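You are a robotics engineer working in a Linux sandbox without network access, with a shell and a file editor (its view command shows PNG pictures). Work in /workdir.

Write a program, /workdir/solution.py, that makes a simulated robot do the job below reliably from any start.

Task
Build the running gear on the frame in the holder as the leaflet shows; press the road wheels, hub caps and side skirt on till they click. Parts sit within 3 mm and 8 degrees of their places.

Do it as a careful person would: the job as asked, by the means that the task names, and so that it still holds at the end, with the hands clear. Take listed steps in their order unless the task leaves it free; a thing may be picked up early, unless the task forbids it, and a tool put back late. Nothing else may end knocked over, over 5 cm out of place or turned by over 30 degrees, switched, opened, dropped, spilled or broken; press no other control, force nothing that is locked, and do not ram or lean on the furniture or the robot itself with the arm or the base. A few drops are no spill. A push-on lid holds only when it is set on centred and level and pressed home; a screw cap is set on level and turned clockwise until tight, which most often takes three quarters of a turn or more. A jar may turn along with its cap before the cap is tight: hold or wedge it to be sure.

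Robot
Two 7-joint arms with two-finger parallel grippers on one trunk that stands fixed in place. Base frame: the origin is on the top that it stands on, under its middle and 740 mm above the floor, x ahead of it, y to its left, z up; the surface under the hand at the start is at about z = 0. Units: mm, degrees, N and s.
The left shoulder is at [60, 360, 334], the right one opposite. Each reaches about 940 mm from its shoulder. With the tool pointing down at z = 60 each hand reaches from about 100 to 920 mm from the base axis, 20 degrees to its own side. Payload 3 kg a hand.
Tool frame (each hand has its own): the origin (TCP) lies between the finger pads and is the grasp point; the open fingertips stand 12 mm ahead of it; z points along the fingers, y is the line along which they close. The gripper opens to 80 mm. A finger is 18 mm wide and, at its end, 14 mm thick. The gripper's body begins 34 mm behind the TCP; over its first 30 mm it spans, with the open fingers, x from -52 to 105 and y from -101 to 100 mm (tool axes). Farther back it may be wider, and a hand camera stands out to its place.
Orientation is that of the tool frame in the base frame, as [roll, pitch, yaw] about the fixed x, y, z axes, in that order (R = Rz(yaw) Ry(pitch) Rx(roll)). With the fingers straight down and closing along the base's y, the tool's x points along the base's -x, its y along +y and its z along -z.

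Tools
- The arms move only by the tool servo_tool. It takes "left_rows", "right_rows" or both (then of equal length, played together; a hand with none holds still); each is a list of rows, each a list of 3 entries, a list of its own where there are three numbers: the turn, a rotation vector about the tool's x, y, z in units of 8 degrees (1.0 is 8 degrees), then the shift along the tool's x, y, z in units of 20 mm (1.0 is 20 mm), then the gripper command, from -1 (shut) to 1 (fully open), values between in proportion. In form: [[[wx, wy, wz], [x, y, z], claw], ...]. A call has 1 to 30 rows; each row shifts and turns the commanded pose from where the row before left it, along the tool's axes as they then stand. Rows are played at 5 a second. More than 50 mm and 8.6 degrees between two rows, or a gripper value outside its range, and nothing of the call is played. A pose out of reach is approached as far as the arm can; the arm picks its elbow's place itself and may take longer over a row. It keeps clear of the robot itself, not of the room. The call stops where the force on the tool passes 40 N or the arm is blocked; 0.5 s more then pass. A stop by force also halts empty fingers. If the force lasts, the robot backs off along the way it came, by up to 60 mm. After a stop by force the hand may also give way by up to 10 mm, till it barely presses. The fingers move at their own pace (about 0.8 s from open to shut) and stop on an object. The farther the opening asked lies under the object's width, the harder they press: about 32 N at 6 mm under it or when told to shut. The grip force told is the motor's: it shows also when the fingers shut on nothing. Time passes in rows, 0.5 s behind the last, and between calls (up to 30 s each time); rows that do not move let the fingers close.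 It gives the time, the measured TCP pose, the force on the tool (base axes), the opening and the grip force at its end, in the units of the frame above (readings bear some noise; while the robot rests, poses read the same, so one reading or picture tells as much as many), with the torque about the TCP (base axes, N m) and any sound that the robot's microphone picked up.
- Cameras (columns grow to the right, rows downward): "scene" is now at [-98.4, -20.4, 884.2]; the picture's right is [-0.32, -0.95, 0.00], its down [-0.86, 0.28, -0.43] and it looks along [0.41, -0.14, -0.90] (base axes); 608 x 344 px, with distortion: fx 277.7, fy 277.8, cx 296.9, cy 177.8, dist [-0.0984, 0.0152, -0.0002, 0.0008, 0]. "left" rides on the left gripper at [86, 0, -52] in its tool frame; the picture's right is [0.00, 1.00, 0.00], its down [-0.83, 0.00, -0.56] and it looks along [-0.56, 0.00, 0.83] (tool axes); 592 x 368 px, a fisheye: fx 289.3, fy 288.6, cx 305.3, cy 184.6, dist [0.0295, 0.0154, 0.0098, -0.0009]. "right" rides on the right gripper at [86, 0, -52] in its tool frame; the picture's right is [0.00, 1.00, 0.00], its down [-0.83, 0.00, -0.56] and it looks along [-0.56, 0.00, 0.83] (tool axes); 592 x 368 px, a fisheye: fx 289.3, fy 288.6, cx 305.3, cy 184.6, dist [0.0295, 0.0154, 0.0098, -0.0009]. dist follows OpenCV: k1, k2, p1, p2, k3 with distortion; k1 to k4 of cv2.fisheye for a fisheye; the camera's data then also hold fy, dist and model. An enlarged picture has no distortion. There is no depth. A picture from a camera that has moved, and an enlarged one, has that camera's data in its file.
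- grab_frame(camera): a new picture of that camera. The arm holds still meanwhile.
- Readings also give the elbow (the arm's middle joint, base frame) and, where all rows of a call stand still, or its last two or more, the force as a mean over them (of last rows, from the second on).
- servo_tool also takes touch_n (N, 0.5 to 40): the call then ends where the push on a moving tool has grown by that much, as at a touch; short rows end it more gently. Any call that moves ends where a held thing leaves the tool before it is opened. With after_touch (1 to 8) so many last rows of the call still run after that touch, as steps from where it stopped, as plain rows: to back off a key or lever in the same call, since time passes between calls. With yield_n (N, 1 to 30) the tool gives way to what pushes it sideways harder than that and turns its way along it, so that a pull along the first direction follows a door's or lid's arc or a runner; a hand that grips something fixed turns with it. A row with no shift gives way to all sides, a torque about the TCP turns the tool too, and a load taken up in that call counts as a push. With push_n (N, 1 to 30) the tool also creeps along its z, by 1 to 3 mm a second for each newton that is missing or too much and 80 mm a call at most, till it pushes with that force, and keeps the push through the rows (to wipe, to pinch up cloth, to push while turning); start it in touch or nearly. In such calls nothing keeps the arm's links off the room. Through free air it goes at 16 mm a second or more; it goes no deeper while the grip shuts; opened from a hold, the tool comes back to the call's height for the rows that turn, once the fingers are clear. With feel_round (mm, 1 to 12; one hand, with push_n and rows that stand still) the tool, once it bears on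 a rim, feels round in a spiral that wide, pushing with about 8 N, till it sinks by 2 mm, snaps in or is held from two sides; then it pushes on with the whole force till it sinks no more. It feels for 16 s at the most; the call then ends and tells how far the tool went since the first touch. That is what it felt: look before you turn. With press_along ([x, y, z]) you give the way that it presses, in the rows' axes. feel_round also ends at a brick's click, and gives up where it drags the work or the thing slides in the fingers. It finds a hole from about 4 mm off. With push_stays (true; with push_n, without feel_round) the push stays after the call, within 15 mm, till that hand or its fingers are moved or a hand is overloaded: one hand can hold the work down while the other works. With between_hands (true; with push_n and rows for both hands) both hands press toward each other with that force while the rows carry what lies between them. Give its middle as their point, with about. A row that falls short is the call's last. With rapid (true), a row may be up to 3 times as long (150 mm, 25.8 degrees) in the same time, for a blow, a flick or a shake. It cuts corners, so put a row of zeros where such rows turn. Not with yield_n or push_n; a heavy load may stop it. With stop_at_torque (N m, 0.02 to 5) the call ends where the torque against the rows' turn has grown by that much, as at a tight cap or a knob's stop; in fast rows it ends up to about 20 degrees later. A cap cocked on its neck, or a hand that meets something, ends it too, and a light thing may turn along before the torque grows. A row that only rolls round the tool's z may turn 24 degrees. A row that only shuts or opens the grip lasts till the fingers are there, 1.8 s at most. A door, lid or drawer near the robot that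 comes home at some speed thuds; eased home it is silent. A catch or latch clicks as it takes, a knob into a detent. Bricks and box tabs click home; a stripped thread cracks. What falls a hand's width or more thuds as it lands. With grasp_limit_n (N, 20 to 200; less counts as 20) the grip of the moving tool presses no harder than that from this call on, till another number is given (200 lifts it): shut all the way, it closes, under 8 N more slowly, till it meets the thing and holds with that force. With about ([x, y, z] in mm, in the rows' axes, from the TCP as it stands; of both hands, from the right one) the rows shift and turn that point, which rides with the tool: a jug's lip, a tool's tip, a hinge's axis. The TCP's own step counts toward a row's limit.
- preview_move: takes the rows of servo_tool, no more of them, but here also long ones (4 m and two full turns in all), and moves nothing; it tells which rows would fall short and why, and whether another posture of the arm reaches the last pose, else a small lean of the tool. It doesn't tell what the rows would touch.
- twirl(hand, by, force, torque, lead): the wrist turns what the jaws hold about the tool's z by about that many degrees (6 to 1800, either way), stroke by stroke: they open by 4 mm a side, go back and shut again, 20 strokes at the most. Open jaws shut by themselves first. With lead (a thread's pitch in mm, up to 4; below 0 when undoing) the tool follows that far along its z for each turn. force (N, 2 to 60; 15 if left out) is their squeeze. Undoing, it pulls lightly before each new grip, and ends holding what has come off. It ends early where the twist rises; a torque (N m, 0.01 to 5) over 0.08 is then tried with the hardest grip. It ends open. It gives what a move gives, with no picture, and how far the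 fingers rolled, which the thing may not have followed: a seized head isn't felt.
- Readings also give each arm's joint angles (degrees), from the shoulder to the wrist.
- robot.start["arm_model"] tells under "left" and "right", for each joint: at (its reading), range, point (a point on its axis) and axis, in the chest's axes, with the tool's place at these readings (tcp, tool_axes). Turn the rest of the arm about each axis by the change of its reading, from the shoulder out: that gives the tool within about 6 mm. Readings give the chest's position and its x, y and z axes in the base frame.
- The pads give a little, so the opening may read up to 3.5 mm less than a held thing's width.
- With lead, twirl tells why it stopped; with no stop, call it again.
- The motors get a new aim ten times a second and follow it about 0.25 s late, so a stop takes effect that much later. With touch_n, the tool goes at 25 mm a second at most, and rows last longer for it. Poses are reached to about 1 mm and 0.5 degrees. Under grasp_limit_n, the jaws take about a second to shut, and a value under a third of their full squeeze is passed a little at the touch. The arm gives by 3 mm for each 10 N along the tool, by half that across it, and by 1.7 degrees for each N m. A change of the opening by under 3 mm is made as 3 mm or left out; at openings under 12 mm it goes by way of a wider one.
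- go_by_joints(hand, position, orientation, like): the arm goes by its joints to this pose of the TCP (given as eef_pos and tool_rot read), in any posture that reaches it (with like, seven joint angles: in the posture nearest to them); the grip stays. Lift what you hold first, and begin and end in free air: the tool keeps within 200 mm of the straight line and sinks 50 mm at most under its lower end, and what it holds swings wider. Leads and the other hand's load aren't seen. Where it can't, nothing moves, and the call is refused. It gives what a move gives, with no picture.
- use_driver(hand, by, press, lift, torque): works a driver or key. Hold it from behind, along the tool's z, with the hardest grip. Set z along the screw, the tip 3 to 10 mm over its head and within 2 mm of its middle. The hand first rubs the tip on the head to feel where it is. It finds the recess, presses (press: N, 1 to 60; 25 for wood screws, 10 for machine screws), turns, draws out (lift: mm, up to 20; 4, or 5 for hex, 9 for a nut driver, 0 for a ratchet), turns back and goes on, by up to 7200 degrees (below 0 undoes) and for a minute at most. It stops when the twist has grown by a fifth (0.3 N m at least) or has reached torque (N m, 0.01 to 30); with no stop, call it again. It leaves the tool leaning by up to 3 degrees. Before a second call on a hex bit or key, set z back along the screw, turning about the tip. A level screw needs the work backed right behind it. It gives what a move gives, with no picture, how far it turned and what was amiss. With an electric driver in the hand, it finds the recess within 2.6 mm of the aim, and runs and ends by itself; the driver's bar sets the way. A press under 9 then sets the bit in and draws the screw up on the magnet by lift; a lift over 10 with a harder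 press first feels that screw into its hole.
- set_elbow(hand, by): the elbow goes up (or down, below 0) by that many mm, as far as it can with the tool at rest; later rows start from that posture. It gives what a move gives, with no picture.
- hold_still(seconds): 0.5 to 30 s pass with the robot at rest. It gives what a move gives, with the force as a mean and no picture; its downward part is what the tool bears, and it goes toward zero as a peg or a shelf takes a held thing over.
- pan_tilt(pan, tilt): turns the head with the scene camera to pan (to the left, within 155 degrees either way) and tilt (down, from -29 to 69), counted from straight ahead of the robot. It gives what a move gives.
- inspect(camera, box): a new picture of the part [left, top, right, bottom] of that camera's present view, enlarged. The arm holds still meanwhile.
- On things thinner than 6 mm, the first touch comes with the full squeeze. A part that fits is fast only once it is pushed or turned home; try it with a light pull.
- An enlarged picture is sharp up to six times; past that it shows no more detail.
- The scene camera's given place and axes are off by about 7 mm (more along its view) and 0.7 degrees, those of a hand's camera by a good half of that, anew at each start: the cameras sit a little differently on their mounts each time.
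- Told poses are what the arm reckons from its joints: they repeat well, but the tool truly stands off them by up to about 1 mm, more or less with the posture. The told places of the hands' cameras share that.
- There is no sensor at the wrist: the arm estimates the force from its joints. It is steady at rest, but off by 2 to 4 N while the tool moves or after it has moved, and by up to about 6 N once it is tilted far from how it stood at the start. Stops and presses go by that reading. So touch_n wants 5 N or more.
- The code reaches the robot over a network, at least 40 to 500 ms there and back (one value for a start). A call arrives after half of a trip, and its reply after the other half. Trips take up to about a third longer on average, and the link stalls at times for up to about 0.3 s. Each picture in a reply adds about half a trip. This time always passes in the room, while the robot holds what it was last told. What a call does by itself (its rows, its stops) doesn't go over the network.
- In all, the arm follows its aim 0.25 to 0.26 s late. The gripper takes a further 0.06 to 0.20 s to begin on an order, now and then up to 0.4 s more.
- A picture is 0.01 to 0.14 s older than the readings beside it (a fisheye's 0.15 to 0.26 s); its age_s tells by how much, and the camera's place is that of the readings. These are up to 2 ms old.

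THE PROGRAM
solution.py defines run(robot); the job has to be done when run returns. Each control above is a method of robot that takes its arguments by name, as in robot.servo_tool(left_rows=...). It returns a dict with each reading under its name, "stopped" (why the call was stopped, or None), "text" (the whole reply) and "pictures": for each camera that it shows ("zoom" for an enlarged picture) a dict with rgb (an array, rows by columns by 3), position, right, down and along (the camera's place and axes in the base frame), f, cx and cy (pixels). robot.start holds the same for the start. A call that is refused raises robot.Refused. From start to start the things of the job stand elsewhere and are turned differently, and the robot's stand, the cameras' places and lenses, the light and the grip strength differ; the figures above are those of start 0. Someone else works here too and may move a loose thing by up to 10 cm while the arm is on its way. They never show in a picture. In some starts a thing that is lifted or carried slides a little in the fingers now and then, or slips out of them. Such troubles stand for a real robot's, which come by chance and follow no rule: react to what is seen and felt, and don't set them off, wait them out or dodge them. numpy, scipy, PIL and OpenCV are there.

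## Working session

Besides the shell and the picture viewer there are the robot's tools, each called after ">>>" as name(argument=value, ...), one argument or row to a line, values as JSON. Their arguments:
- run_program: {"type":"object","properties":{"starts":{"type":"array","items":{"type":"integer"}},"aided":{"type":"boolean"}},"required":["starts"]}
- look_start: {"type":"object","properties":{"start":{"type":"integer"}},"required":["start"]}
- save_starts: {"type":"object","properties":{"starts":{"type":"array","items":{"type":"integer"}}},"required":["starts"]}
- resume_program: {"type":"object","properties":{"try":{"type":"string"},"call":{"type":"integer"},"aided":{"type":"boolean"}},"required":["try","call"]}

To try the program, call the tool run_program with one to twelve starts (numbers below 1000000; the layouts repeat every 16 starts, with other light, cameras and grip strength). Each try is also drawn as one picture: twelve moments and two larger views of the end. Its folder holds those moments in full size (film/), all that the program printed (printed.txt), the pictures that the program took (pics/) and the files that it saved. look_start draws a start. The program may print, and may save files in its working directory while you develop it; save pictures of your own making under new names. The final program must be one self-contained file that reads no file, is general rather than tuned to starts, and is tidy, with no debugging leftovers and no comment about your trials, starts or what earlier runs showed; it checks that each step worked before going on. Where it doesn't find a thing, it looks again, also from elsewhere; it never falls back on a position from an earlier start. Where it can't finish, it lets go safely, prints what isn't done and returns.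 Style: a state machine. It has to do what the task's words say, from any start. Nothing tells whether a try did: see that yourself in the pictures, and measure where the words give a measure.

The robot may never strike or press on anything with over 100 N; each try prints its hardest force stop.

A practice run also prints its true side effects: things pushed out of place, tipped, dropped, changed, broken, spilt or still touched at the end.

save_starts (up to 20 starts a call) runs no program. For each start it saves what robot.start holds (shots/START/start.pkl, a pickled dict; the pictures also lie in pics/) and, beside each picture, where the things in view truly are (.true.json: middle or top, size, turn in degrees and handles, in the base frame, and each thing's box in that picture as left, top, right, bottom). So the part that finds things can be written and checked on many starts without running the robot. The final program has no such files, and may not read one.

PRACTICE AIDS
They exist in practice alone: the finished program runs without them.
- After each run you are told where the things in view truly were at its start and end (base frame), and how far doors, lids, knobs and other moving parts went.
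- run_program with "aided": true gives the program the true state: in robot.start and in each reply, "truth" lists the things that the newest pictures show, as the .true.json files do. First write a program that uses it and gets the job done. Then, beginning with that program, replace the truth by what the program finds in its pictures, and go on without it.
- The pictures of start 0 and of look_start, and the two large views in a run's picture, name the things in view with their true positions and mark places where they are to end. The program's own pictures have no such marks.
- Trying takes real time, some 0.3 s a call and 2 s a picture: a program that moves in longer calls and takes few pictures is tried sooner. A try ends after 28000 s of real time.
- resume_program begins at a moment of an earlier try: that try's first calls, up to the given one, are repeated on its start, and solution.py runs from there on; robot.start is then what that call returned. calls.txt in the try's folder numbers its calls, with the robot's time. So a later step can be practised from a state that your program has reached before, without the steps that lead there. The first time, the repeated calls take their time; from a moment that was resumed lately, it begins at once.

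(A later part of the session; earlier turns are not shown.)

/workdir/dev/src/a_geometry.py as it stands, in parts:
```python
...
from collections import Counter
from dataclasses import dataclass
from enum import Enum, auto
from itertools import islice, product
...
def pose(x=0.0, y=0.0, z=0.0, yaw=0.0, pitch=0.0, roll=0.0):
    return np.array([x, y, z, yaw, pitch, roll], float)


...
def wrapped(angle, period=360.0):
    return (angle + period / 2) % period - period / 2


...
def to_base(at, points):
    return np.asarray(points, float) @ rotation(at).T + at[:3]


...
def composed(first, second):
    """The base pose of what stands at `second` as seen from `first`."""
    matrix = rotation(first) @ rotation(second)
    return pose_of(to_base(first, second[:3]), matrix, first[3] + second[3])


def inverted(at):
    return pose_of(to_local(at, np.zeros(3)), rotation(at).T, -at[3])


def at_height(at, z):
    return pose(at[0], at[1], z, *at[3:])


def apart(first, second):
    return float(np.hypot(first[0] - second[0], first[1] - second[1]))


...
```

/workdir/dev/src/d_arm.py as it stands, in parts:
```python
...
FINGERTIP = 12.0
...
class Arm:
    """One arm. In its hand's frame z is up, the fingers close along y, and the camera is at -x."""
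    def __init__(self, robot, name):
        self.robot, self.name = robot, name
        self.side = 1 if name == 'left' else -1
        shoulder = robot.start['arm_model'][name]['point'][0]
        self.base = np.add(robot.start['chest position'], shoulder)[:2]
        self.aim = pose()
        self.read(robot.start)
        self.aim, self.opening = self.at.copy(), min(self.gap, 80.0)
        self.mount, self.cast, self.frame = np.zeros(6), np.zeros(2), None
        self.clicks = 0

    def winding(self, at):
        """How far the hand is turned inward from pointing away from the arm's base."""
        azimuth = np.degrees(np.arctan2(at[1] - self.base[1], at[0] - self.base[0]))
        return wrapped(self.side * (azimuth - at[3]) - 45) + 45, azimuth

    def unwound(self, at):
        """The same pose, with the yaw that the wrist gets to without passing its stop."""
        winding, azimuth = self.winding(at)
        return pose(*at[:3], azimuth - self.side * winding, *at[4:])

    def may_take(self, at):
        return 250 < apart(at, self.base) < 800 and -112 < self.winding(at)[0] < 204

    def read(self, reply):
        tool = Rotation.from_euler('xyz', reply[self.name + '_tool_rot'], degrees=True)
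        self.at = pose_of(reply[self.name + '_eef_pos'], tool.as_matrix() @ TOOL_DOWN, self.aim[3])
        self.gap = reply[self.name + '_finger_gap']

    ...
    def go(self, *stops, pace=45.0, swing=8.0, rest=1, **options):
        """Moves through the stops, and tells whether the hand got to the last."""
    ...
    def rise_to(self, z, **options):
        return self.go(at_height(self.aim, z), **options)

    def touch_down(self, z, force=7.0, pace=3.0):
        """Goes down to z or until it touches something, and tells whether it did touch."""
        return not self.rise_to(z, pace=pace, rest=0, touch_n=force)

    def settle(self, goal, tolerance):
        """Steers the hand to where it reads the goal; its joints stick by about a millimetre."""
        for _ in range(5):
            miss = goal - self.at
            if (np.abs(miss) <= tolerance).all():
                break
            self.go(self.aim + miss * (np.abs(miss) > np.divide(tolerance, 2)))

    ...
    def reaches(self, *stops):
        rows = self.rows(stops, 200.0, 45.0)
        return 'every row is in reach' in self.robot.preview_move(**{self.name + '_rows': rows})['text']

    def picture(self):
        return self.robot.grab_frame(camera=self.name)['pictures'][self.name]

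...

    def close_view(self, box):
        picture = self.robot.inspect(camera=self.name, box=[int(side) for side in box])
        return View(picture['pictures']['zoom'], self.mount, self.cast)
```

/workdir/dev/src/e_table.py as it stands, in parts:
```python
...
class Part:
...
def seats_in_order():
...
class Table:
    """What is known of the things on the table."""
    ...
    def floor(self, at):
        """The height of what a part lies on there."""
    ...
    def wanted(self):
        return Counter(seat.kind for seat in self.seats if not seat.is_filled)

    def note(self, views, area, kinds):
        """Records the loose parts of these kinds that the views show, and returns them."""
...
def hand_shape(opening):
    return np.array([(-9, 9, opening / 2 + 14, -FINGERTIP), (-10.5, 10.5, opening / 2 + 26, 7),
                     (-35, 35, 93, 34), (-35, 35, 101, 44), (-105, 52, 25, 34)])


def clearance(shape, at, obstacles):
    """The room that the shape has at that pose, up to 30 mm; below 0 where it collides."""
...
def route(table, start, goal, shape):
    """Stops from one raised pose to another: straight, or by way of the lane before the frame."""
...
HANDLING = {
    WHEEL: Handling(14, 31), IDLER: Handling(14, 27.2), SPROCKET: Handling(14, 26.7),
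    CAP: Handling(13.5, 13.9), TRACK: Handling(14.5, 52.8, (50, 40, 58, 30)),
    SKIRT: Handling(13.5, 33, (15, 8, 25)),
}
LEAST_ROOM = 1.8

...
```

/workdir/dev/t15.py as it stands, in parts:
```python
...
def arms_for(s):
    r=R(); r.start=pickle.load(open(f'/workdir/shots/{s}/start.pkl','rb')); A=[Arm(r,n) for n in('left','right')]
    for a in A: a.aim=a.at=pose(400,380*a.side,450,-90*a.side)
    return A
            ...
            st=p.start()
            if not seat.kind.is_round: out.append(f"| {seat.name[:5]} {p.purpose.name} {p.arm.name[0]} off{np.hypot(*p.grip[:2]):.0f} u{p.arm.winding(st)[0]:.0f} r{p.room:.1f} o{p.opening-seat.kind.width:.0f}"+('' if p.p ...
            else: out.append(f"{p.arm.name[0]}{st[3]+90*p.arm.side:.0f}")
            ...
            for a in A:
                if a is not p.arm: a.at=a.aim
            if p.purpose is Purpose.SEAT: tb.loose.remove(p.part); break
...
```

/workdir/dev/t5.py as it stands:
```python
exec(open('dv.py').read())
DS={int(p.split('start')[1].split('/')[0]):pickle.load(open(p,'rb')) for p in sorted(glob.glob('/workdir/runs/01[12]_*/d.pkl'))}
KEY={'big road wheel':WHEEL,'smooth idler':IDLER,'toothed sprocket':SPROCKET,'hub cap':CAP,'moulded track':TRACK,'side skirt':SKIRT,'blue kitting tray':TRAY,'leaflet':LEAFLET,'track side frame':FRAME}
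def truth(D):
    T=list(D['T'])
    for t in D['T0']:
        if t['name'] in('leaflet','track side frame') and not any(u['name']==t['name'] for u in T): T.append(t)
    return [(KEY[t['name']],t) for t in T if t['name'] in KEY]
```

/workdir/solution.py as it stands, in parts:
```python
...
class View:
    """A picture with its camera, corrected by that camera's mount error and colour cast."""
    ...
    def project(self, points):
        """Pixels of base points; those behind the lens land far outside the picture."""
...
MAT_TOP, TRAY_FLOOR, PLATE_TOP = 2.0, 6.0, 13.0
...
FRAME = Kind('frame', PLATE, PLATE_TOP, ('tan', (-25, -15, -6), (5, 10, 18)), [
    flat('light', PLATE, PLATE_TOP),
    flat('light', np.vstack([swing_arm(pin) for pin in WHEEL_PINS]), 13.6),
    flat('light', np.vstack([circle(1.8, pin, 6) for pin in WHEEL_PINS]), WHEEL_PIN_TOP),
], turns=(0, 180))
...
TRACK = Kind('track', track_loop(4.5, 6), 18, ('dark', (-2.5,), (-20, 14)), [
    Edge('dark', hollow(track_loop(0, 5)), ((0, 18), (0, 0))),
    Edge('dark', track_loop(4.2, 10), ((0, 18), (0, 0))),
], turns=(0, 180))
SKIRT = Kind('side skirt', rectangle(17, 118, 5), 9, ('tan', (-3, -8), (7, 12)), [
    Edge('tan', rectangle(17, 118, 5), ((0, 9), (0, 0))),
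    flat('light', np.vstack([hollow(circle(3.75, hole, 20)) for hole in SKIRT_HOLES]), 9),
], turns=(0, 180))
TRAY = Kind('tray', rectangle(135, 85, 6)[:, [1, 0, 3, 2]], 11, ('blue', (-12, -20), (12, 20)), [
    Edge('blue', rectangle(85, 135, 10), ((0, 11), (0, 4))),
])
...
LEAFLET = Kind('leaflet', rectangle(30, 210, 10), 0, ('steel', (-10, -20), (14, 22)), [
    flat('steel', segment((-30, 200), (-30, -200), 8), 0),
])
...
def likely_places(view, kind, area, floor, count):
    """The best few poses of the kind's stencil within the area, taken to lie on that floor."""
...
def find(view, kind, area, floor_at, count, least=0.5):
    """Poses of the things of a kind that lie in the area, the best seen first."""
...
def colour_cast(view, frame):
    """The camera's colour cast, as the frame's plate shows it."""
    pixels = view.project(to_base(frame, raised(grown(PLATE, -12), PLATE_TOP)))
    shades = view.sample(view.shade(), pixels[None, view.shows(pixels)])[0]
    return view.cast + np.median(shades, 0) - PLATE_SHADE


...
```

```bash
cd /workdir/dev; python3 - <<'E'
p='src/e_table.py'; s=open(p).read()
a=s.index('LEAST_ROOM = 1.8'); 
s=s[:a]+'''LEAST_ROOM = 2.5


class Purpose(Enum):
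    SEAT = auto()
    STAGE = auto()
    DRAG = auto()


@dataclass(eq=False)
class Plan:
    """An arm takes a part at `grip`, a pose in the part's frame, and brings it to the goal.

    The hand may lean sideways by a few degrees while it takes the part, to gain room.
    """
    purpose: Purpose
    arm: Arm
    part: Part
    grip: np.ndarray
    lean: float
    opening: float
    room: float
    goal: np.ndarray = None

    def hand(self, at):
        return self.arm.unwound(composed(at, self.grip))

    def start(self):
        return leaning(self.hand(self.part.at), self.lean)

    def cost(self):
        start, kind, arm = self.start(), self.part.kind, self.arm
        offset = HANDLING[kind].offsets[0] * (self.purpose is Purpose.SEAT)
        return (4 * max(0, 6 - self.room) + 3 * (self.opening < kind.width + 12) + abs(self.lean)
                + abs(np.hypot(*self.grip[:2]) - offset) / 5 + abs(start[3] - arm.easy_yaw) / 15
                + (apart(start, arm.base) + apart(start, self.goal)) / 60 + 4 * arm.is_parked)


def leaning(hand, lean):
    return hand + pose(z=abs(lean) / 4, roll=lean)


def grasps(purpose, arms, part, offsets, obstacles):
    """The ways to take the part that leave the hand some room."""
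    kind = part.kind
    yaws, leans = (range(0, 360, 15), [0]) if kind.is_round else ((-90, 90), (0, 4, -4))
    for yaw, offset, lean in product(yaws, offsets, leans):
        grip = composed(pose(yaw=yaw), pose(-offset, 0, HANDLING[kind].height))
        hand = leaning(composed(part.at, grip), lean)
        takers = [arm for arm in arms if arm.may_take(hand)]
        for opening in kind.width + np.array([16, 10, 6]) if takers else ():
            room = clearance(hand_shape(opening), hand, obstacles)
            if room > LEAST_ROOM:
                yield from (Plan(purpose, arm, part, grip, lean, opening, room) for arm in takers)
            if room > 6:
                break


def seating_plans(table, arms, part, seat, obstacles):
    """Plans that bring the part straight to its seat, with the hand at its easy yaw there."""
    place = composed(table.frame, seat.place)
    for plan in grasps(Purpose.SEAT, arms, part, HANDLING[part.kind].offsets, obstacles):
        plan.goal = pose(*place[:3], plan.arm.easy_yaw - plan.grip[3]) if part.kind.is_round else place
        if abs(plan.hand(plan.goal)[3] - plan.arm.easy_yaw) < 45:
            yield plan


def free_places(table, part, shifts, turns, obstacles):
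    """Poses off the frame where the part would lie clear of other things, the nearest first."""
    kind = part.kind
    shape = np.array([(-kind.width / 2, kind.width / 2, kind.length / 2, -1)])
    changes = sorted(product(shifts, turns), key=lambda change: np.hypot(*change[0]) + abs(change[1]))
    for (x, y), turn in changes:
        at = pose(part.at[0] + x, part.at[1] + y, 0, part.at[3] + turn)
        at[2] = table.floor(at)
        if at[2] < PLATE_TOP and clearance(shape, at, obstacles) > 8:
            yield at


def lane_shifts(table, part):
    """Shifts that bring a part to the lane between the robot and the frame."""
    return [table.frame[:2] - part.at[:2] + shift
            for shift in product(range(-190, -100, 20), range(-60, 61, 30))]


def staging_plans(table, arms, part, seat, obstacles):
    """Plans that lay a long part down again where it can be taken as its seat needs it."""
    offsets = np.linspace(-0.3, 0.3, 7) * part.kind.length
    plans = list(grasps(Purpose.STAGE, arms, part, offsets, obstacles))
    turns = wrapped(table.frame[3] - part.at[3] + np.array([0, 25, -25, 155, -155]))
    for at in free_places(table, part, lane_shifts(table, part), turns, obstacles) if plans else ():
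        onward = seating_plans(table, arms, Part(part.kind, at), seat, obstacles)
        if any(plan.room > 12 and plan.arm.winding(plan.start())[0] < 190 for plan in onward):
            fitting = [replace(plan, goal=at) for plan in plans if plan.arm.may_take(plan.hand(at))
                       and clearance(hand_shape(plan.opening), plan.hand(at), obstacles) > 6]
            if fitting:
                return fitting
    return []


def dragging_plans(table, arms, part, obstacles):
    """Plans that slide a flat part by two fingertips on its top to where the hand has more room."""
    def room(at):
        plans = grasps(Purpose.SEAT, arms, Part(part.kind, at), HANDLING[part.kind].offsets[:1], obstacles)
        return min(9, max((plan.room for plan in plans), default=0)) - apart(at, part.at) / 100

    shifts = [(x, 0) for x in range(-70, 70, 2)]
    skew = wrapped(table.frame[3] - part.at[3], 180)
    goal = max(free_places(table, part, shifts, [skew], obstacles), key=room, default=part.at)
    if room(part.at) > 3.5 or room(goal) < LEAST_ROOM:
        return
    for arm, yaw, x in product(arms, (0, 180), (0, -8)):
        grip = composed(pose(yaw=yaw), pose(x, 0, part.kind.height + FINGERTIP))
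        hand = composed(part.at, grip)
        hand_room = clearance(hand_shape(80), hand, obstacles)
        if arm.may_take(hand) and hand_room > LEAST_ROOM:
            yield Plan(Purpose.DRAG, arm, part, grip, 0, 80.0, hand_room, goal)


def plans_for(table, arms, seat):
    """Plans toward filling the seat, the best first."""
    def best(plans):
        return sorted(plans, key=Plan.cost)[:6]

    parts = [(part, table.obstacles(but=part)) for part in table.loose if part.kind is seat.kind]
    yield from best(plan for part, obstacles in parts
                    for plan in seating_plans(table, arms, part, seat, obstacles))
    for part, obstacles in parts:
        if part.kind is SKIRT:
            yield from best(dragging_plans(table, arms, part, obstacles))
        if not part.kind.is_round:
            yield from best(staging_plans(table, arms, part, seat, obstacles))
'''
open(p,'w').write(s)
p='src/a_geometry.py'; s=open(p).read()
s=s.replace("import dataclass\n","import dataclass, replace\n").replace("islice, ","")
open(p,'w').write(s)
p='src/d_arm.py'; s=open(p).read()
s=s.replace("""        self.clicks = 0
""","""        self.easy_yaw, self.is_parked, self.clicks = -90 * self.side, False, 0
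""")
open(p,'w').write(s)
E
cat > src/f_job.py <<'E'


# ------------------------------------------------------------------ the job

class State(Enum):
    SURVEY = auto()
    CALIBRATE = auto()
    SEARCH = auto()
    SWEEP = auto()
    CHOOSE = auto()
    APPROACH = auto()
    DRAG = auto()
    GRASP = auto()
    CARRY = auto()
    ALIGN = auto()
    INSERT = auto()
    PRESS = auto()
    RELEASE = auto()
    CHECK = auto()
    TAMP = auto()
    SET_DOWN = auto()
    RECOVER = auto()
    INSPECT = auto()
    WITHDRAW = auto()
    END = auto()


# How often a state may be entered for one seat before the job is given up.
PATIENCE = {State.SURVEY: 3, State.CALIBRATE: 3, State.SEARCH: 5, State.SWEEP: 2, State.TAMP: 3,
            State.CHOOSE: 45, State.APPROACH: 25, State.ALIGN: 25}
USUAL_PATIENCE = 9

HEAD_AIMS = [(0, 62), (20, 62), (-20, 62)]
CARRY_HEIGHT, LOOK_HEIGHT = 75.0, 150.0


class Job:
    """The state machine. Each state is a method that returns the next state."""

    def __init__(self, robot):
        self.robot, self.arms = robot, [Arm(robot, 'left'), Arm(robot, 'right')]
        self.table, self.visits = None, Counter()
        self.head_picture, self.head_mount, self.head_cast = None, np.zeros(6), np.zeros(2)
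        self.plan = None       # what is being done for the present seat
        self.fresh = []        # the parts that the working hand has just seen
        self.held = None       # the held part's pose in the hand's frame
        self.clicks_before = 0

    @property
    def seat(self):
        return next((seat for seat in self.table.seats if not seat.is_filled), None)

    @property
    def arm(self):
        return self.plan.arm

    def run(self):
        state = State.SURVEY
        while state is not State.END:
            self.visits[state] += 1
            if self.visits[state] > PATIENCE.get(state, USUAL_PATIENCE):
                state = State.WITHDRAW
            try:
                state = getattr(self, state.name.lower())()
            except robot_refusal(self.robot) as refusal:
                print(f'The robot refused a move: {refusal}')
                state = State.END if state is State.WITHDRAW else State.RECOVER
        self.report()

    def report(self):
        undone = [seat.name for seat in (self.table.seats if self.table else seats_in_order())
                  if not seat.is_filled]
        print('Not done: ' + ', '.join(undone) if undone else 'The running gear is complete.')

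    # ---- moves and looks that several states share

    def shape(self, arm):
        """The hand's shape, with that of the part that it holds."""
        shape = hand_shape(arm.opening)
        if self.held is not None and arm is self.arm:
            kind, (x, _, z) = self.plan.part.kind, self.held[:3]
            shape = np.vstack([shape, (x - kind.length / 2, x + kind.length / 2, kind.width / 2, z)])
        return shape

    def way(self, arm, goal, height):
        """Stops that lead up to at least that height, across, and down to the goal."""
        start, over = (at_height(at, max(at[2], height)) for at in (arm.aim, arm.unwound(goal)))
        across = route(self.table, start, over, self.shape(arm)) if self.table else [over]
        return [start, *across, at_height(over, goal[2])]

    def park(self, arm):
        if not arm.is_parked:
            goal = pose(400, 380 * arm.side, 450, arm.easy_yaw)
            arm.is_parked = arm.go(*self.way(arm, goal, LOOK_HEIGHT), rest=0)

    def take_turn(self, arm):
        """Gets the other arm out of this one's way."""
        for other in self.arms:
            if other is not arm:
                self.park(other)

    def travel(self, arm, goal, height=CARRY_HEIGHT, **options):
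        self.take_turn(arm)
        arm.is_parked = False
        return arm.go(*self.way(arm, goal, height), **options)

    def head_zoom(self, middle, half_x, half_y):
        """An enlarged picture of that part of the table from the head camera."""
        wide = View(self.head_picture)
        corners = wide.project(middle + np.array(list(product((-half_x, half_x), (-half_y, half_y), [0]))))
        box = np.r_[np.maximum(corners.min(0), 0), np.minimum(corners.max(0), wide.size)]
        return self.robot.inspect(camera='scene', box=box.astype(int).tolist())['pictures']['zoom']

    def look_round(self, arm, place, reach):
        """Notes the loose parts that the hand's camera shows within reach of the place."""
        area = np.repeat(place[:2], 2) + reach * np.array([-1, 1, -1, 1])
        kinds = [kind for kind in self.table.wanted() if kind.is_round or kind is self.seat.kind]
        self.fresh = self.table.note([arm.view()], area, kinds)

    def still_holds(self):
        return abs(self.arm.gap - HANDLING[self.plan.part.kind].gap) < 2.5

    def seat_pose(self):
        """The seat's pose as the working arm reckons it."""
        return composed(self.arm.frame, self.seat.place)

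    def hand_for(self, at, lift=0.0):
        """The hand's pose that brings the held part upright to a pose, or that far above it."""
        if self.plan.part.kind.is_round:
            at = pose(*at[:3], self.arm.aim[3] + self.held[3])
        return self.arm.unwound(composed(at + pose(z=lift), inverted(self.held)))

    def underside(self):
        return composed(self.arm.at, self.held)[2]

    def see_held(self):
        """Measures the part's pose in the fingers, where it may have slid or tipped."""
        arm, kind = self.arm, self.plan.part.kind
        if kind.is_round:
            middle = View(arm.last_picture, arm.mount).project(arm.last_tcp)
            view = arm.close_view(np.r_[middle[0] - 90, 208, middle[0] + 90, 368])
        else:
            view = arm.view()

        def in_hand(values):
            return composed(values * (1, 1, 1, 0, 1, 0), pose(yaw=values[3]))

        guess = pose(*self.held[:3], self.held[3], 0, 0)
        fits = [fit_thing(view, kind, guess + pose(pitch=pitch), (6, 1, 3, 3, 6, 0), span,
                          None if kind.is_round else [0], lambda values: composed(arm.at, in_hand(values)))
                for pitch, span in ((0, 3), (0, 10), (6, 5), (-6, 5))]
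        values, support, _ = max(fits, key=lambda fit: fit[1])
        if support > 0.55:
            self.held = in_hand(values)
        return support > 0.55

    def sits(self, seat, view, arm):
        """Tells by how much the seat's part stands too high, or None if it isn't there."""
        place = composed(arm.frame, seat.place)
        at, support, _ = fit_thing(view, seat.kind, place, (3, 3, 3, 2, 0, 0), 3,
                                   None if seat.kind.is_round else [0])
        there = support > 0.45 and apart(at, place) < 3 and (seat.kind.is_round or abs(at[3] - place[3]) < 3)
        return at[2] - place[2] if there else None

    # ---- the states

    def survey(self):
        """Finds the frame and the leaflet with the head camera."""
        for arm in self.arms:
            arm.rise_to(max(arm.aim[2], 350), rest=0)
            self.park(arm)
        pan, tilt = HEAD_AIMS[self.visits[State.SURVEY] - 1]
        self.robot.pan_tilt(pan=pan, tilt=tilt)
        self.head_picture = self.robot.grab_frame(camera='scene')['pictures']['scene']
        for place in likely_places(View(self.head_picture), FRAME, (150, 700, -500, 500), 0, 3):
            self.frame_picture = self.head_zoom(place[:3] + (40, 0, 0), 200, 360)
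            view = View(self.frame_picture)
            frame, support, _ = fit_thing(view, FRAME, place, (30, 30, 15, 5, 0, 0), 12)
            if support > 0.6:
                self.head_cast = colour_cast(view, frame)
                self.table = Table(at_height(frame, 0))
                self.find_leaflet(View(self.frame_picture, cast=self.head_cast))
                return State.CALIBRATE
        return State.SURVEY

    def find_leaflet(self, view):
        x, y = self.table.frame[:2]
        found = find([view], LEAFLET, (x + 60, x + 330, y - 380, y + 380), lambda at: 0, 2)
        self.table.leaflet = found[0] if found else self.table.leaflet

    def calibrate(self):
        """Measures the bare frame with each hand's camera, and all cameras by the frame."""
        for arm in self.arms:
            if arm.frame is not None:
                continue
            pictures, arm.opening = [], 80.0
            for x, y, z, turn in ((10, 0, 150, 0), (-11, 100, 90, 1), (-11, -70, 90, 1)):
                place = pose(*(self.table.frame[:2] + (x, y * arm.side)), z, turn * arm.easy_yaw)
                self.travel(arm, place, rest=2)
                pictures.append(arm.picture())
            frame, mount, cast, support = calibrate(
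                pictures, self.table.frame, (30, 30, 0.5, 3, 0, 0), (5, 5, 8, 0.5, 0.5, 0.5))
            if support < 0.6:
                return State.SURVEY
            arm.frame, arm.mount, arm.cast = frame, mount, cast
        self.table.frame = np.mean([arm.frame for arm in self.arms], 0)
        _, self.head_mount, self.head_cast, _ = calibrate(
            [self.frame_picture], self.table.frame, np.zeros(6), (5, 5, 8, 0.7, 0.7, 0.7))
        self.find_leaflet(View(self.frame_picture, self.head_mount, self.head_cast))
        return State.SEARCH

    def search(self):
        """Finds the trays and all loose parts with the head camera."""
        table = self.table
        for arm in self.arms:
            self.park(arm)
        views = [View(self.head_zoom(np.array([360, table.frame[1] + y, 0]), 280, 250),
                      self.head_mount, self.head_cast) for y in (350, 0, -350)]
        table.trays = find(views, TRAY, table.area(), lambda at: MAT_TOP, 2) or table.trays
        table.loose, self.fresh = [], []
        table.note(views, table.area(), table.wanted())
        return State.CHOOSE if any(part.kind is self.seat.kind for part in table.loose) else State.SWEEP

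    def sweep(self):
        """Looks over the table with the hands' cameras for a part that the head doesn't see."""
        for arm in self.arms:
            for x, y in ((-60, 40), (-30, 250), (60, 420)):
                place = pose(self.table.frame[0] + x, self.table.frame[1] + y * arm.side, 200)
                for yaw in (arm.easy_yaw, 2 * arm.easy_yaw):
                    if arm.may_take(place + pose(yaw=yaw)):
                        self.travel(arm, place + pose(yaw=yaw), 200, rest=2)
                        self.look_round(arm, place, 300)
                    if any(part.kind is self.seat.kind for part in self.fresh):
                        return State.CHOOSE
        return State.SEARCH

    def look_pose(self, plan):
        start = plan.hand(plan.part.at)
        return at_height(start, CARRY_HEIGHT if plan.part.kind.is_round else LOOK_HEIGHT)

    def choose(self):
        """Picks a part, an arm and a grip for the next seat."""
        if self.seat is None:
            return State.INSPECT
        for plan in plans_for(self.table, self.arms, self.seat):
            arm, look = plan.arm, self.look_pose(plan)
            self.take_turn(arm)
            end = plan.hand(plan.goal)
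            stops = [*self.way(arm, look, look[2]), plan.start(), look, at_height(end, look[2]), end]
            if arm.reaches(*stops):
                self.plan = plan
                if plan.part not in self.fresh or apart(look, arm.aim) > 40 or abs(look[3] - arm.aim[3]) > 35:
                    return State.APPROACH
                return State.DRAG if plan.purpose is Purpose.DRAG else State.GRASP
        return State.SEARCH

    def approach(self):
        """Goes over the part and looks where it lies now."""
        plan, look = self.plan, self.look_pose(self.plan)
        self.arm.opening = plan.opening
        self.travel(self.arm, look, look[2], rest=2)
        self.table.loose.remove(plan.part)
        self.look_round(self.arm, plan.part.at, 130 if plan.part.kind.is_round else 260)
        return State.CHOOSE

    def come_down(self, hand, top):
        """Goes to just above a part's top and then feels its way down to the pose."""
        arm = self.arm
        above = at_height(hand, top + FINGERTIP + 5)
        arm.opening, self.fresh = self.plan.opening, []
        arrived = arm.go(at_height(hand, arm.aim[2]), at_height(above, above[2] + 15), rest=0)
        if arrived and not arm.touch_down(above[2], pace=5):
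            arm.settle(above, (0.5, 0.5, 2, 1, 1, 1))
            arm.touch_down(hand[2])

    def drag(self):
        arm, plan, part = self.arm, self.plan, self.plan.part
        start, end = plan.start(), plan.hand(plan.goal)
        self.come_down(start - pose(z=5), part.at[2] + part.kind.height)
        if abs(arm.at[2] - start[2]) < 3:
            arm.press(8, at_height(arm.aim + 1.25 * (end - start), arm.aim[2]), rest=1)
            part.at = plan.goal
        arm.rise_to(CARRY_HEIGHT, rest=0)
        return State.CHOOSE

    def grasp(self):
        arm, part, start = self.arm, self.plan.part, self.plan.start()
        self.come_down(start, part.at[2] + part.kind.height)
        if arm.at[2] > start[2] + 2.5:
            return State.RECOVER
        arm.grip(0)
        if not self.still_holds():
            return State.RECOVER
        self.table.loose.remove(part)
        self.held = inverted(self.plan.grip + pose(z=arm.at[2] - start[2] + abs(self.plan.lean) / 4))
        if part.kind.is_round:
            self.held[3] = 0
        return State.CARRY

    def carry(self):
        arm, plan, kind = self.arm, self.plan, self.plan.part.kind
        height = CARRY_HEIGHT + (0 if kind.is_round else 25)
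        end = at_height(plan.hand(plan.goal), height)
        if plan.purpose is Purpose.SEAT and kind.is_round:
            end[2:4] = self.seat.entry + 10 - self.held[2], self.roomiest_yaw(plan.hand(plan.goal))
        arrived = self.travel(arm, end, height, rest=2)
        if not self.still_holds():
            return State.RECOVER
        return State.ALIGN if arrived and plan.purpose is Purpose.SEAT else State.SET_DOWN

    def roomiest_yaw(self, hand):
        shape, obstacles = hand_shape(self.seat.kind.width + 8), self.table.obstacles()
        above_plate = obstacles[(obstacles[:, 2] > 20) & (np.hypot(*(obstacles[:, :2] - hand[:2]).T) > 17)]
        return hand[3] + max((0, 8, -8, 16, -16), key=lambda turn: min(
            4, clearance(shape, hand + pose(yaw=turn), above_plate)))

    def align(self):
        """Brings the held part over its seat, by where it is seen to sit in the fingers."""
        arm, seat = self.arm, self.seat
        seen = self.see_held()
        if not seen or np.abs(self.held[4:]).max() > 10:
            return State.SET_DOWN
        lift = seat.entry - seat.place[2]
        if self.underside() > seat.entry + 20:
            hover = self.hand_for(self.seat_pose(), lift + 13)
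            arm.go(at_height(hover, arm.aim[2]), hover, pace=20, rest=2)
            return State.ALIGN if self.still_holds() else State.RECOVER
        hover = self.hand_for(self.seat_pose(), lift + 2)
        arm.go(at_height(hover, arm.aim[2]), hover, pace=5, rest=0)
        arm.settle(hover, (0.25, 0.25, 1.2, 2 if seat.kind.is_round else 0.1, 0.5, 0.5))
        return State.INSERT if self.still_holds() else State.RECOVER

    def insert(self):
        """Lowers the part onto its pins, and feels for them if it bears on top."""
        arm, seat = self.arm, self.seat
        self.clicks_before = arm.clicks
        arm.touch_down(self.hand_for(self.seat_pose())[2], force=9, pace=2)
        if self.underside() > seat.place[2] + 3.2:
            arm.press(10, feel_round=3)
        if not self.still_holds():
            return State.RECOVER
        if self.underside() < seat.place[2] + 3.2:
            return State.PRESS
        arm.go(at_height(arm.aim, seat.entry + 12 - self.held[2]), pace=10, rest=2)
        return State.ALIGN if self.visits[State.INSERT] % 3 else State.SET_DOWN

    def press(self):
        self.arm.press(self.seat.force)
        return State.RELEASE

    def let_go(self, height):
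        self.arm.grip(self.plan.part.kind.width + 8)
        self.held = None
        self.arm.go(at_height(self.arm.aim, self.arm.aim[2] + 25), pace=12, rest=0)
        self.arm.rise_to(height, rest=2)

    def release(self):
        self.let_go(CARRY_HEIGHT + 10 if self.seat.kind.is_round else LOOK_HEIGHT)
        return State.CHECK

    def check(self):
        """Looks whether the part sits home; one that should click has to be heard or seen to."""
        arm, seat = self.arm, self.seat
        too_high = self.sits(seat, arm.view(), arm)
        if too_high is None:
            return State.RECOVER
        clicked = arm.clicks > self.clicks_before
        unsure = seat.clicks and not clicked and not self.visits[State.TAMP]
        if unsure or too_high > (1.0 if seat.clicks and not clicked else 2.5):
            return State.TAMP
        seat.is_filled = True
        self.visits.clear()
        return State.CHOOSE

    def tamp(self):
        """Presses a part that isn't home with the shut fingertips."""
        arm, seat, place = self.arm, self.seat, self.seat_pose()
        arm.grip(0)
        for x, y in TAMP_SPOTS.get(seat.kind, [(0, 0)]):
            spot = pose(*to_base(place, (x, y, seat.kind.height + FINGERTIP)), arm.easy_yaw)
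            self.travel(arm, spot + pose(z=9), rest=0)
            arm.touch_down(spot[2] - 3)
            arm.press(max(seat.force, 15))
        arm.rise_to(CARRY_HEIGHT, rest=0)
        arm.opening = seat.kind.width + 16
        self.travel(arm, at_height(self.plan.hand(self.plan.goal), self.look_pose(self.plan)[2] + 10), rest=2)
        return State.CHECK

    def set_down(self):
        """Lays the held part down: where the plan wants it, or else on a free place."""
        arm, plan, table = self.arm, self.plan, self.table
        part = Part(plan.part.kind, composed(arm.at, self.held))
        obstacles = table.obstacles()
        places = free_places(table, part, lane_shifts(table, part), [0], obstacles)
        roomy = (at for at in places if clearance(hand_shape(80), self.hand_for(at), obstacles) > 5)
        part.at = plan.goal if plan.purpose is Purpose.STAGE else next(roomy, plan.part.at)
        self.travel(arm, self.hand_for(part.at, 10), CARRY_HEIGHT + 25, rest=0)
        if not self.still_holds():
            return State.RECOVER
        arm.touch_down(arm.aim[2] - 16, force=6)
        arm.rise_to(arm.at[2], rest=0)
        self.let_go(CARRY_HEIGHT)
        table.loose.append(part)
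        return State.CHOOSE

    def recover(self):
        """Opens, draws back and looks afresh, after a miss, a knock or a slip."""
        if self.plan is None or self.seat is None:
            return State.WITHDRAW
        arm, part = self.arm, self.plan.part
        if self.held is not None and self.still_holds():
            return State.SET_DOWN
        self.held = None
        if part in self.table.loose:
            self.table.loose.remove(part)
        arm.grip(max(self.plan.opening, min(arm.gap + 6, 80)))
        arm.rise_to(LOOK_HEIGHT, rest=2)
        self.look_round(arm, arm.at, 260)
        return State.CHOOSE if any(other.kind is part.kind for other in self.fresh) else State.SEARCH

    def inspect(self):
        return State.WITHDRAW

    def withdraw(self):
        if self.held is not None and self.still_holds():
            self.set_down()
        for arm in self.arms:
            self.park(arm)
        return State.END


TAMP_SPOTS = {SKIRT: [(3, 72), (3, -72)], TRACK: [(-22, 60), (-22, -60), (24, 0)]}


def robot_refusal(robot):
    return robot.Refused


def run(robot):
    Job(robot).run()
E
python3 - <<'E'
p='/workdir/dev/src/d_arm.py'; s=open(p).read()
s=s.replace('''    def close_view(self, box):
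        picture = self.robot.inspect(camera=self.name, box=[int(side) for side in box])
''','''    def close_view(self):
        """An enlarged view of what lies between the fingers."""
        wide = View(self.robot.start['pictures'][self.name], self.mount)
        middle = wide.project(np.array(self.robot.start[self.name + '_eef_pos']))
        corner = np.minimum(middle - (90, 60), wide.size - (180, 130)).astype(int)
        picture = self.robot.inspect(camera=self.name, box=[*corner.tolist(), *(corner + (180, 130)).tolist()])
''')
open(p,'w').write(s)
p='/workdir/dev/src/f_job.py'; s=open(p).read()
s=s.replace('''        if kind.is_round:
            middle = View(arm.last_picture, arm.mount).project(arm.last_tcp)
            view = arm.close_view(np.r_[middle[0] - 90, 208, middle[0] + 90, 368])
        else:
            view = arm.view()
''','''        view = arm.close_view() if kind.is_round else arm.view()
''')
s=s.replace("robot_refusal(self.robot)","self.robot.Refused").replace('''def robot_refusal(robot):
    return robot.Refused


''','')
open(p,'w').write(s)
E
cat > dbg.py <<'E'


# ---- development logging
import pickle as _pk
_LOG = open('log.txt', 'w')
def _l(*a): print(*a, file=_LOG, flush=True)
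np.set_printoptions(suppress=True, precision=1, linewidth=250)
_NOW = [0.0]; _N = [0]
class _Rob:
    def __init__(s, r): s._r = r; s.start = r.start; s.Refused = r.Refused
    def __getattr__(s, n):
        f = getattr(s._r, n)
        def g(**k):
            r = f(**k); _N[0] += 1
            _NOW[0] = r.get('time', _NOW[0])
            if n == 'servo_tool':
                side = 'left' if 'left_rows' in k else 'right'
                opt = {a: b for a, b in k.items() if 'rows' not in a}
                if r['stopped'] or r.get('heard') or opt:
                    _l(f"      #{_N[0]} {opt} pos {np.array(r[side+'_eef_pos'])} F {np.array(r[side+'_force'])} gap {r[side+'_finger_gap']} heard {r.get('heard')} stop {str(r['stopped'])[:110]}")
            if n == 'preview_move' and 'every row is in reach' not in r['text']: _l('      preview', r['text'][:200])
            return r
        return g
def _wrap(name):
    f = getattr(Job, name)
    def g(self):
        n0 = _N[0]; r = f(self); p = self.plan
        x = ''
        if name == 'choose' and p: x = f"{self.seat.name if self.seat else ''} {p.purpose.name} {p.arm.name} part {p.part.at[:4]} start {p.start()} open {p.opening:.0f} room {p.room:.1f} goal {p.goal[:4]}"
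        elif name in ('search', 'approach', 'recover', 'sweep'): x = ' '.join(f"{q.kind.name[:4]}{q.at[:3 if q.kind.is_round else 4]}" for q in (self.table.loose if name == 'search' else self.fresh))
        elif name == 'calibrate': x = f"{[(a.frame, a.mount) for a in self.arms]} leaflet {self.table.leaflet}"
        elif p: x = f"at {p.arm.at} gap {p.arm.gap}" + (f" part-seat {(composed(p.arm.at, self.held) - self.seat_pose())[:3]}" if self.held is not None else '')
        _l(f"{_NOW[0]:6.1f} #{n0}-{_N[0]} {name} -> {r.name} {x}")
        return r
    setattr(Job, name, g)
for _s in State:
    if hasattr(Job, _s.name.lower()): _wrap(_s.name.lower())
_fit = fit_thing
def fit_thing(view, kind, guess, spread, span, *a):
    r = _fit(view, kind, guess, spread, span, *a)
    if a: _l(f"      fit {kind.name} guess {guess} -> {np.round(r[0], 2).tolist()} sup {r[1]:.2f} inview {r[2]:.2f}")
    return r
def run(robot):
    job = Job(_Rob(robot))
    try: job.run()
    finally: _pk.dump({a.name: (a.frame, a.mount, a.cast) for a in job.arms} | {'scene': (job.table.frame, job.head_mount, job.head_cast)}, open('cal.pkl', 'wb'))
E
cat > mk.sh <<'E'
cd /workdir; cat dev/src/[a-f]_*.py "$@" > solution.py; python3 -m pyflakes solution.py 2>/dev/null; python3 -c "import ast;ast.parse(open('solution.py').read())"
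E
sed -i 's/a.aim=a.at=pose(400,380\*a.side,450,-90\*a.side)/a.aim=a.at=pose(400,380*a.side,450,-90*a.side); a.is_parked=True/; s/if a is not p.arm: a.at=a.aim/a.is_parked=a is not p.arm/; s/o{p.opening-seat.kind.width:.0f}/o{p.opening-seat.kind.width:.0f} L{p.lean}/' t15.py; python3 t15.py | cut -c1-260; sh mk.sh dev/dbg.py
```

```text
0 l0 l0 r0 r0 r0 NONE road wheel 6 r0 l0 r-0 NONE rear hub cap | track SEAT l off50 u203 r19.5 o16 L0 | side  DRAG l off0 u-53 r22.7 o46 L0 d[-16, 0, -7] | side  SEAT r off15 u57 r6.6 o6 L-4 0.7
1 l-0 l0 l-0 r0 r0 r-0 r0 l-0 l-0 r0 | track SEAT r off50 u198 r18.7 o16 L0 | side  DRAG r off0 u-32 r18.0 o46 L0 d[-20, 0, -8] | side  STAGE r off0 u48 r7.2 o16 L-4 d[-231, 5, -25] | side  SEAT r off15 u182 r17.2 o16 L0 1.4
2 l0 l-0 r0 r0 r-0 r0 r0 l-0 l0 r0 | track SEAT l off50 u18 r30.0 o16 L-4 | side  SEAT r off25 u64 r3.3 o6 L0 0.4
3 l0 l0 l0 r0 r0 l0 r0 l-0 l0 r0 | track SEAT r off58 u24 r6.0 o16 L0 | side  SEAT r off15 u38 r7.0 o10 L0 0.4
4 l0 l0 r0 r-0 r0 r0 r0 l-0 r0 r0 | track SEAT l off50 u178 r27.5 o16 L0 | side  DRAG l off0 u-29 r15.0 o46 L0 d[-26, 0, 5] | side  SEAT l off15 u55 r6.7 o6 L0 0.7
5 l0 l0 l0 r-0 r0 l-0 r-0 l0 l-0 l0 | track SEAT l off50 u11 r29.5 o16 L0 | side  DRAG l off0 u-48 r15.0 o46 L0 d[10, 0, -6] | side  SEAT l off15 u50 r6.4 o10 L4 0.6
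6 l-0 l-0 l-0 r0 r0 l0 r-0 l0 l0 NONE rear hub cap | track SEAT l off50 u199 r30.0 o16 L0 | side  DRAG l off0 u-39 r12.5 o46 L0 d[-38, 0, 2] | side  SEAT l off15 u48 r7.1 o6 L0 0.6
7 r0 r0 l-0 l0 l0 l0 r0 l0 l0 l0 | track SEAT l off50 u190 r15.5 o16 L0 | side  DRAG l off0 u-44 r21.0 o46 L0 d[-14, 0, -7] | side  SEAT l off15 u53 r6.2 o6 L4 0.7
8 l0 l-0 r0 r-0 l-0 l0 r0 l0 l-0 r0 | track SEAT r off50 u27 r26.8 o16 L0 | side  SEAT r off15 u41 r3.3 o16 L-4 0.4
9 l0 l-0 r0 r0 r0 l-0 r-0 l-0 r0 NONE rear hub cap | track SEAT r off50 u31 r29.5 o16 L0 | side  DRAG r off0 u-44 r15.0 o46 L0 d[-14, 0, 2] | side  STAGE r off24 u48 r7.4 o16 L-4 d[-231, 13, -25] | side  SEAT r off15 u180 r17.5 o16 L0 1.0
10 l-0 l0 l0 r0 l0 l-0 r0 l-0 l0 NONE rear hub cap | track SEAT l off50 u194 r7.8 o16 L4 | side  STAGE l off0 u25 r3.1 o16 L4 d[-227, 26, 11] | side  SEAT l off15 u173 r17.5 o16 L0 0.7
11 l0 l0 r0 r0 r0 r0 r0 l0 l0 r0 | track SEAT r off50 u22 r25.5 o16 L0 | side  DRAG r off0 u-37 r15.0 o46 L0 d[-20, 0, 3] | side  SEAT r off15 u56 r4.0 o6 L-4 0.6
12 l0 l-0 r0 r0 r0 r0 r0 l0 l0 r0 | track SEAT r off50 u26 r10.8 o16 L0 | side  DRAG r off0 u-36 r15.0 o46 L0 d[-30, 0, -5] | side  SEAT r off15 u49 r7.5 o6 L0 1.4
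13 r0 r0 l0 l0 l0 l0 r-0 l0 l-0 l-0 | track SEAT l off50 u179 r27.1 o16 L0 | side  DRAG l off0 u-39 r15.0 o46 L0 d[-16, 0, -6] | side  STAGE l off0 u56 r6.7 o6 L0 d[-221, 12, -25] | side  SEAT r off15 u178 r17.5 o16 L0 1.9
14 l0 l0 r0 r-0 l-0 l-0 r0 l-0 l-0 r0 | track SEAT r off50 u52 r24.4 o16 L0 | side  SEAT r off25 u42 r4.7 o16 L-4 0.8
15 l0 l0 r0 r0 l-0 l0 r-0 l-0 l0 l0 | track SEAT l off50 u-4 r21.3 o16 L0 | side  DRAG l off0 u-35 r15.0 o46 L0 d[-32, 0, 3] | side  SEAT l off15 u51 r5.5 o6 L0 1.2
```

>>> run_program(
  starts=[36],
)

```text
start 36: the program ran to its end; ended at 589 s after 389 calls; force stops 1, the hardest at 40 N; side effects: pressed on wallx+ with the arm or base; picture: runs/013_start36/film.png
truly, at the start (base frame, mm): smooth idler middle [317.0, 344.0, 14.0], turned -70.0 degrees; toothed sprocket middle [482.0, -399.0, 14.0], turned -96.0 degrees; moulded track middle [199.0, -12.0, 10.0], turned 113.0 degrees; big road wheel middle [230.0, 235.0, 14.0], turned -70.0 degrees; big road wheel middle [305.0, 263.0, 14.0], turned -70.0 degrees; big road wheel middle [380.0, 291.0, 14.0], turned -70.0 degrees; big road wheel middle [370.0, -316.0, 14.0], turned -96.0 degrees; big road wheel middle [450.0, -324.0, 14.0], turned -96.0 degrees; big road wheel middle [529.0, -332.0, 14.0], turned -96.0 degrees; hub cap middle [403.0, -391.0, 11.0], turned -96.0 degrees; side skirt middle [497.0, 62.0, 6.0], turned -95.0 degrees; leaflet middle [648.0, -10.0, 133.0], turned -90.0 degrees; blue kitting tray middle [292.0, 297.0, 7.0], turned -70.0 degrees; track side frame middle [380.0, -10.0, 25.0], turned -90.0 degrees
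truly, at the end (base frame, mm): smooth idler middle [381.0, 128.0, 23.0], turned -70.0 degrees; toothed sprocket middle [381.0, -150.0, 23.0], turned -97.0 degrees; moulded track middle [199.0, -12.0, 10.0], turned 113.0 degrees; big road wheel middle [369.0, -110.0, 23.0], turned -88.0 degrees; big road wheel middle [369.0, 10.0, 23.0], turned -76.0 degrees; big road wheel middle [369.0, 50.0, 23.0], turned -70.0 degrees; big road wheel middle [369.0, 90.0, 23.0], turned -81.0 degrees; big road wheel middle [369.0, -30.0, 23.0], turned -96.0 degrees; big road wheel middle [369.0, -70.0, 23.0], turned -96.0 degrees; hub cap middle [304.0, 352.0, 13.0], turned 16.0 degrees; hub cap middle [381.0, 129.0, 37.0], turned -96.0 degrees; side skirt middle [497.0, 62.0, 6.0], turned -95.0 degrees
Not done: rear hub cap, track, side skirt
```

```bash
cd /workdir/runs/013_start36; wc -l log.txt; head -42 log.txt | cut -c1-230
```

```text
282 log.txt
  10.4 #0-7 survey -> CALIBRATE 
  37.2 #7-20 calibrate -> SEARCH [(array([380.3, -10.1,   0. ,   0.1,   0. ,   0. ]), array([ 1.1,  1.6,  8. , -0. , -0.4,  0. ])), (array([378.9, -10.2,   0. ,  -0. ,   0. ,   0. ]), array([ 4.3, -2.8, -2.1,  0.5,  0.2, -0.5]))] 
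  42.0 #20-24 search -> CHOOSE road[228.8 234.9   6.4] road[304.1 262.8   6.2] road[ 369.3 -315.8    6.2] road[ 449.3 -324.1    6.1] road[379.4 290.7   6.2] road[ 529.3 -332.3    6. ] spro[ 482.1 -400.     5.9] idle[316.8 344.    
  42.0 #24-25 choose -> APPROACH road wheel 3 SEAT left part [304.1 262.8   6.2   0. ] start [304.1 262.8  20.2 -90.    0.    0. ] open 48 room 10.9 goal [ 368.6    9.8   15.  -360. ]
  55.6 #25-27 approach -> CHOOSE road[379.5 291.2   6.2] road[305.  263.4   6.2] road[230.6 235.6   6.2] idle[317.3 344.2   5.7]
  55.6 #27-28 choose -> GRASP road wheel 3 SEAT left part [305.  263.4   6.2   0. ] start [305.  263.4  20.2 -90.    0.    0. ] open 48 room 10.2 goal [ 368.6    9.8   15.  -360. ]
      #30 {'touch_n': 7.0} pos [304.3 263.3  39. ] F [ 0.7 -1.5  0.8] gap 48.0 heard None stop None
      #32 {'touch_n': 7.0} pos [305.1 263.2  19.8] F [-0.1  0.2  0.1] gap 48.0 heard None stop None
  63.3 #28-33 grasp -> CARRY at [305.  263.1  19.7 -90.    0.   -0.1] gap 30.6 part-seat [-64.3 253.3  -8.8]
  66.2 #33-34 carry -> ALIGN at [367.8   9.1  49.1 -90.   -0.1  -0.1] gap 30.6 part-seat [-1.5 -0.8 20.6]
      fit road wheel guess [  0.    0.  -13.5   0.    0.    0. ] -> [0.25, 0.29, -14.25, 0.0, 0.25, 0.0] sup 1.00 inview 1.00
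      fit road wheel guess [  0.    0.  -13.5   0.    0.    0. ] -> [0.26, 0.29, -14.25, 0.0, 0.25, 0.0] sup 1.00 inview 1.00
      fit road wheel guess [  0.    0.  -13.5   0.    6.    0. ] -> [0.25, 0.29, -14.25, 0.0, 0.26, 0.0] sup 1.00 inview 1.00
      fit road wheel guess [  0.    0.  -13.5   0.   -6.    0. ] -> [-6.41, 0.39, -11.43, 0.0, -3.64, 0.0] sup 0.77 inview 1.00
  73.1 #34-41 align -> INSERT at [368.9  10.2  41.8 -90.   -0.5  -0.1] gap 30.6 part-seat [-0.1 -0.  12.5]
      #42 {'touch_n': 9} pos [369.   10.   30.7] F [-0.3 -0.6  2.7] gap 30.6 heard None stop None
  75.2 #41-42 insert -> PRESS at [369.   10.   30.7 -89.9  -0.5  -0.1] gap 30.6 part-seat [ 0.  -0.2  1.4]
      #43 {'push_n': 25} pos [369.1  10.2  29.2] F [-7.   1.3 24. ] gap 30.6 heard snap stop None
  78.5 #42-44 press -> RELEASE at [369.1  10.1  29.2 -90.   -0.4   0.3] gap 30.6 part-seat [ 0.2 -0.1 -0.1]
  82.5 #44-47 release -> CHECK at [369.2  10.5  84.  -90.   -0.4  -0.1] gap 40.5
      fit road wheel guess [369.3   9.8  15.    0.1   0.    0. ] -> [369.32, 10.29, 15.6, 0.1, 0.0, 0.0] sup 1.00 inview 1.00
  82.5 #47-48 check -> CHOOSE at [369.2  10.5  84.  -90.   -0.4  -0.1] gap 40.5
  82.5 #48-49 choose -> APPROACH road wheel 2 SEAT left part [379.5 291.2   6.2   0. ] start [379.5 291.2  20.2 -90.    0.    0. ] open 48 room 14.2 goal [ 368.6   49.8   15.  -360. ]
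  86.3 #49-51 approach -> CHOOSE road[379.9 291.2   6.2] idle[317.8 344.2   6.4]
  86.3 #51-52 choose -> GRASP road wheel 2 SEAT left part [379.9 291.2   6.2   0. ] start [379.9 291.2  20.2 -90.    0.    0. ] open 48 room 14.0 goal [ 368.6   49.8   15.  -360. ]
      #54 {'touch_n': 7.0} pos [379.7 290.8  38.4] F [ 0.3 -0.8  1.1] gap 47.4 heard None stop None
      #55 {'touch_n': 7.0} pos [380.  291.   19.8] F [ 0.1 -0.8  0.5] gap 47.4 heard None stop None
  93.3 #52-56 grasp -> CARRY at [379.9 291.   19.8 -90.1   0.1  -0.1] gap 30.6 part-seat [ 10.7 241.2  -8.8]
  96.2 #56-57 carry -> ALIGN at [368.4  49.2  49.1 -90.1   0.   -0.1] gap 30.6 part-seat [-0.8 -0.6 20.5]
      fit road wheel guess [  0.    0.  -13.6   0.    0.    0. ] -> [0.16, 0.47, -14.21, 0.0, 0.15, 0.0] sup 1.00 inview 1.00
      fit road wheel guess [  0.    0.  -13.6   0.    0.    0. ] -> [0.16, 0.47, -14.21, 0.0, 0.15, 0.0] sup 1.00 inview 1.00
      fit road wheel guess [  0.    0.  -13.6   0.    6.    0. ] -> [0.15, 0.47, -14.21, 0.0, 0.16, 0.0] sup 1.00 inview 1.00
      fit road wheel guess [  0.    0.  -13.6   0.   -6.    0. ] -> [-5.4, 0.62, -11.92, 0.0, -4.25, 0.0] sup 0.69 inview 1.00
 103.2 #57-64 align -> INSERT at [368.3  50.3  42.8 -90.1   0.1  -0.1] gap 30.6 part-seat [-0.4  0.3 13.6]
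      #65 {'touch_n': 9} pos [369.   49.6  30.5] F [-1.7  1.6  5.4] gap 30.6 heard None stop None
 105.4 #64-65 insert -> PRESS at [369.   49.6  30.5 -90.1   0.    0. ] gap 30.6 part-seat [ 0.3 -0.4  1.3]
      #66 {'push_n': 25} pos [369.1  49.9  29.1] F [-8.5  2.3 24.9] gap 30.9 heard snap stop None
 108.8 #65-67 press -> RELEASE at [369.   49.9  29.  -90.    0.    0. ] gap 30.6 part-seat [ 0.3 -0.1 -0.2]
 112.3 #67-70 release -> CHECK at [368.7  49.8  85.5 -90.    0.    0. ] gap 39.6
      fit road wheel guess [369.2  49.8  15.    0.1   0.    0. ] -> [369.25, 50.39, 15.86, 0.1, 0.0, 0.0] sup 1.00 inview 1.00
 112.3 #70-71 check -> CHOOSE at [368.7  49.8  85.5 -90.    0.    0. ] gap 39.6
 115.9 #71-73 choose -> APPROACH road wheel 1 SEAT right part [ 369.3 -315.8    6.2    0. ] start [ 369.3 -315.8   20.2   90.     0.     0. ] open 48 room 14.0 goal [368.5  89.8  15.    0. ]
```

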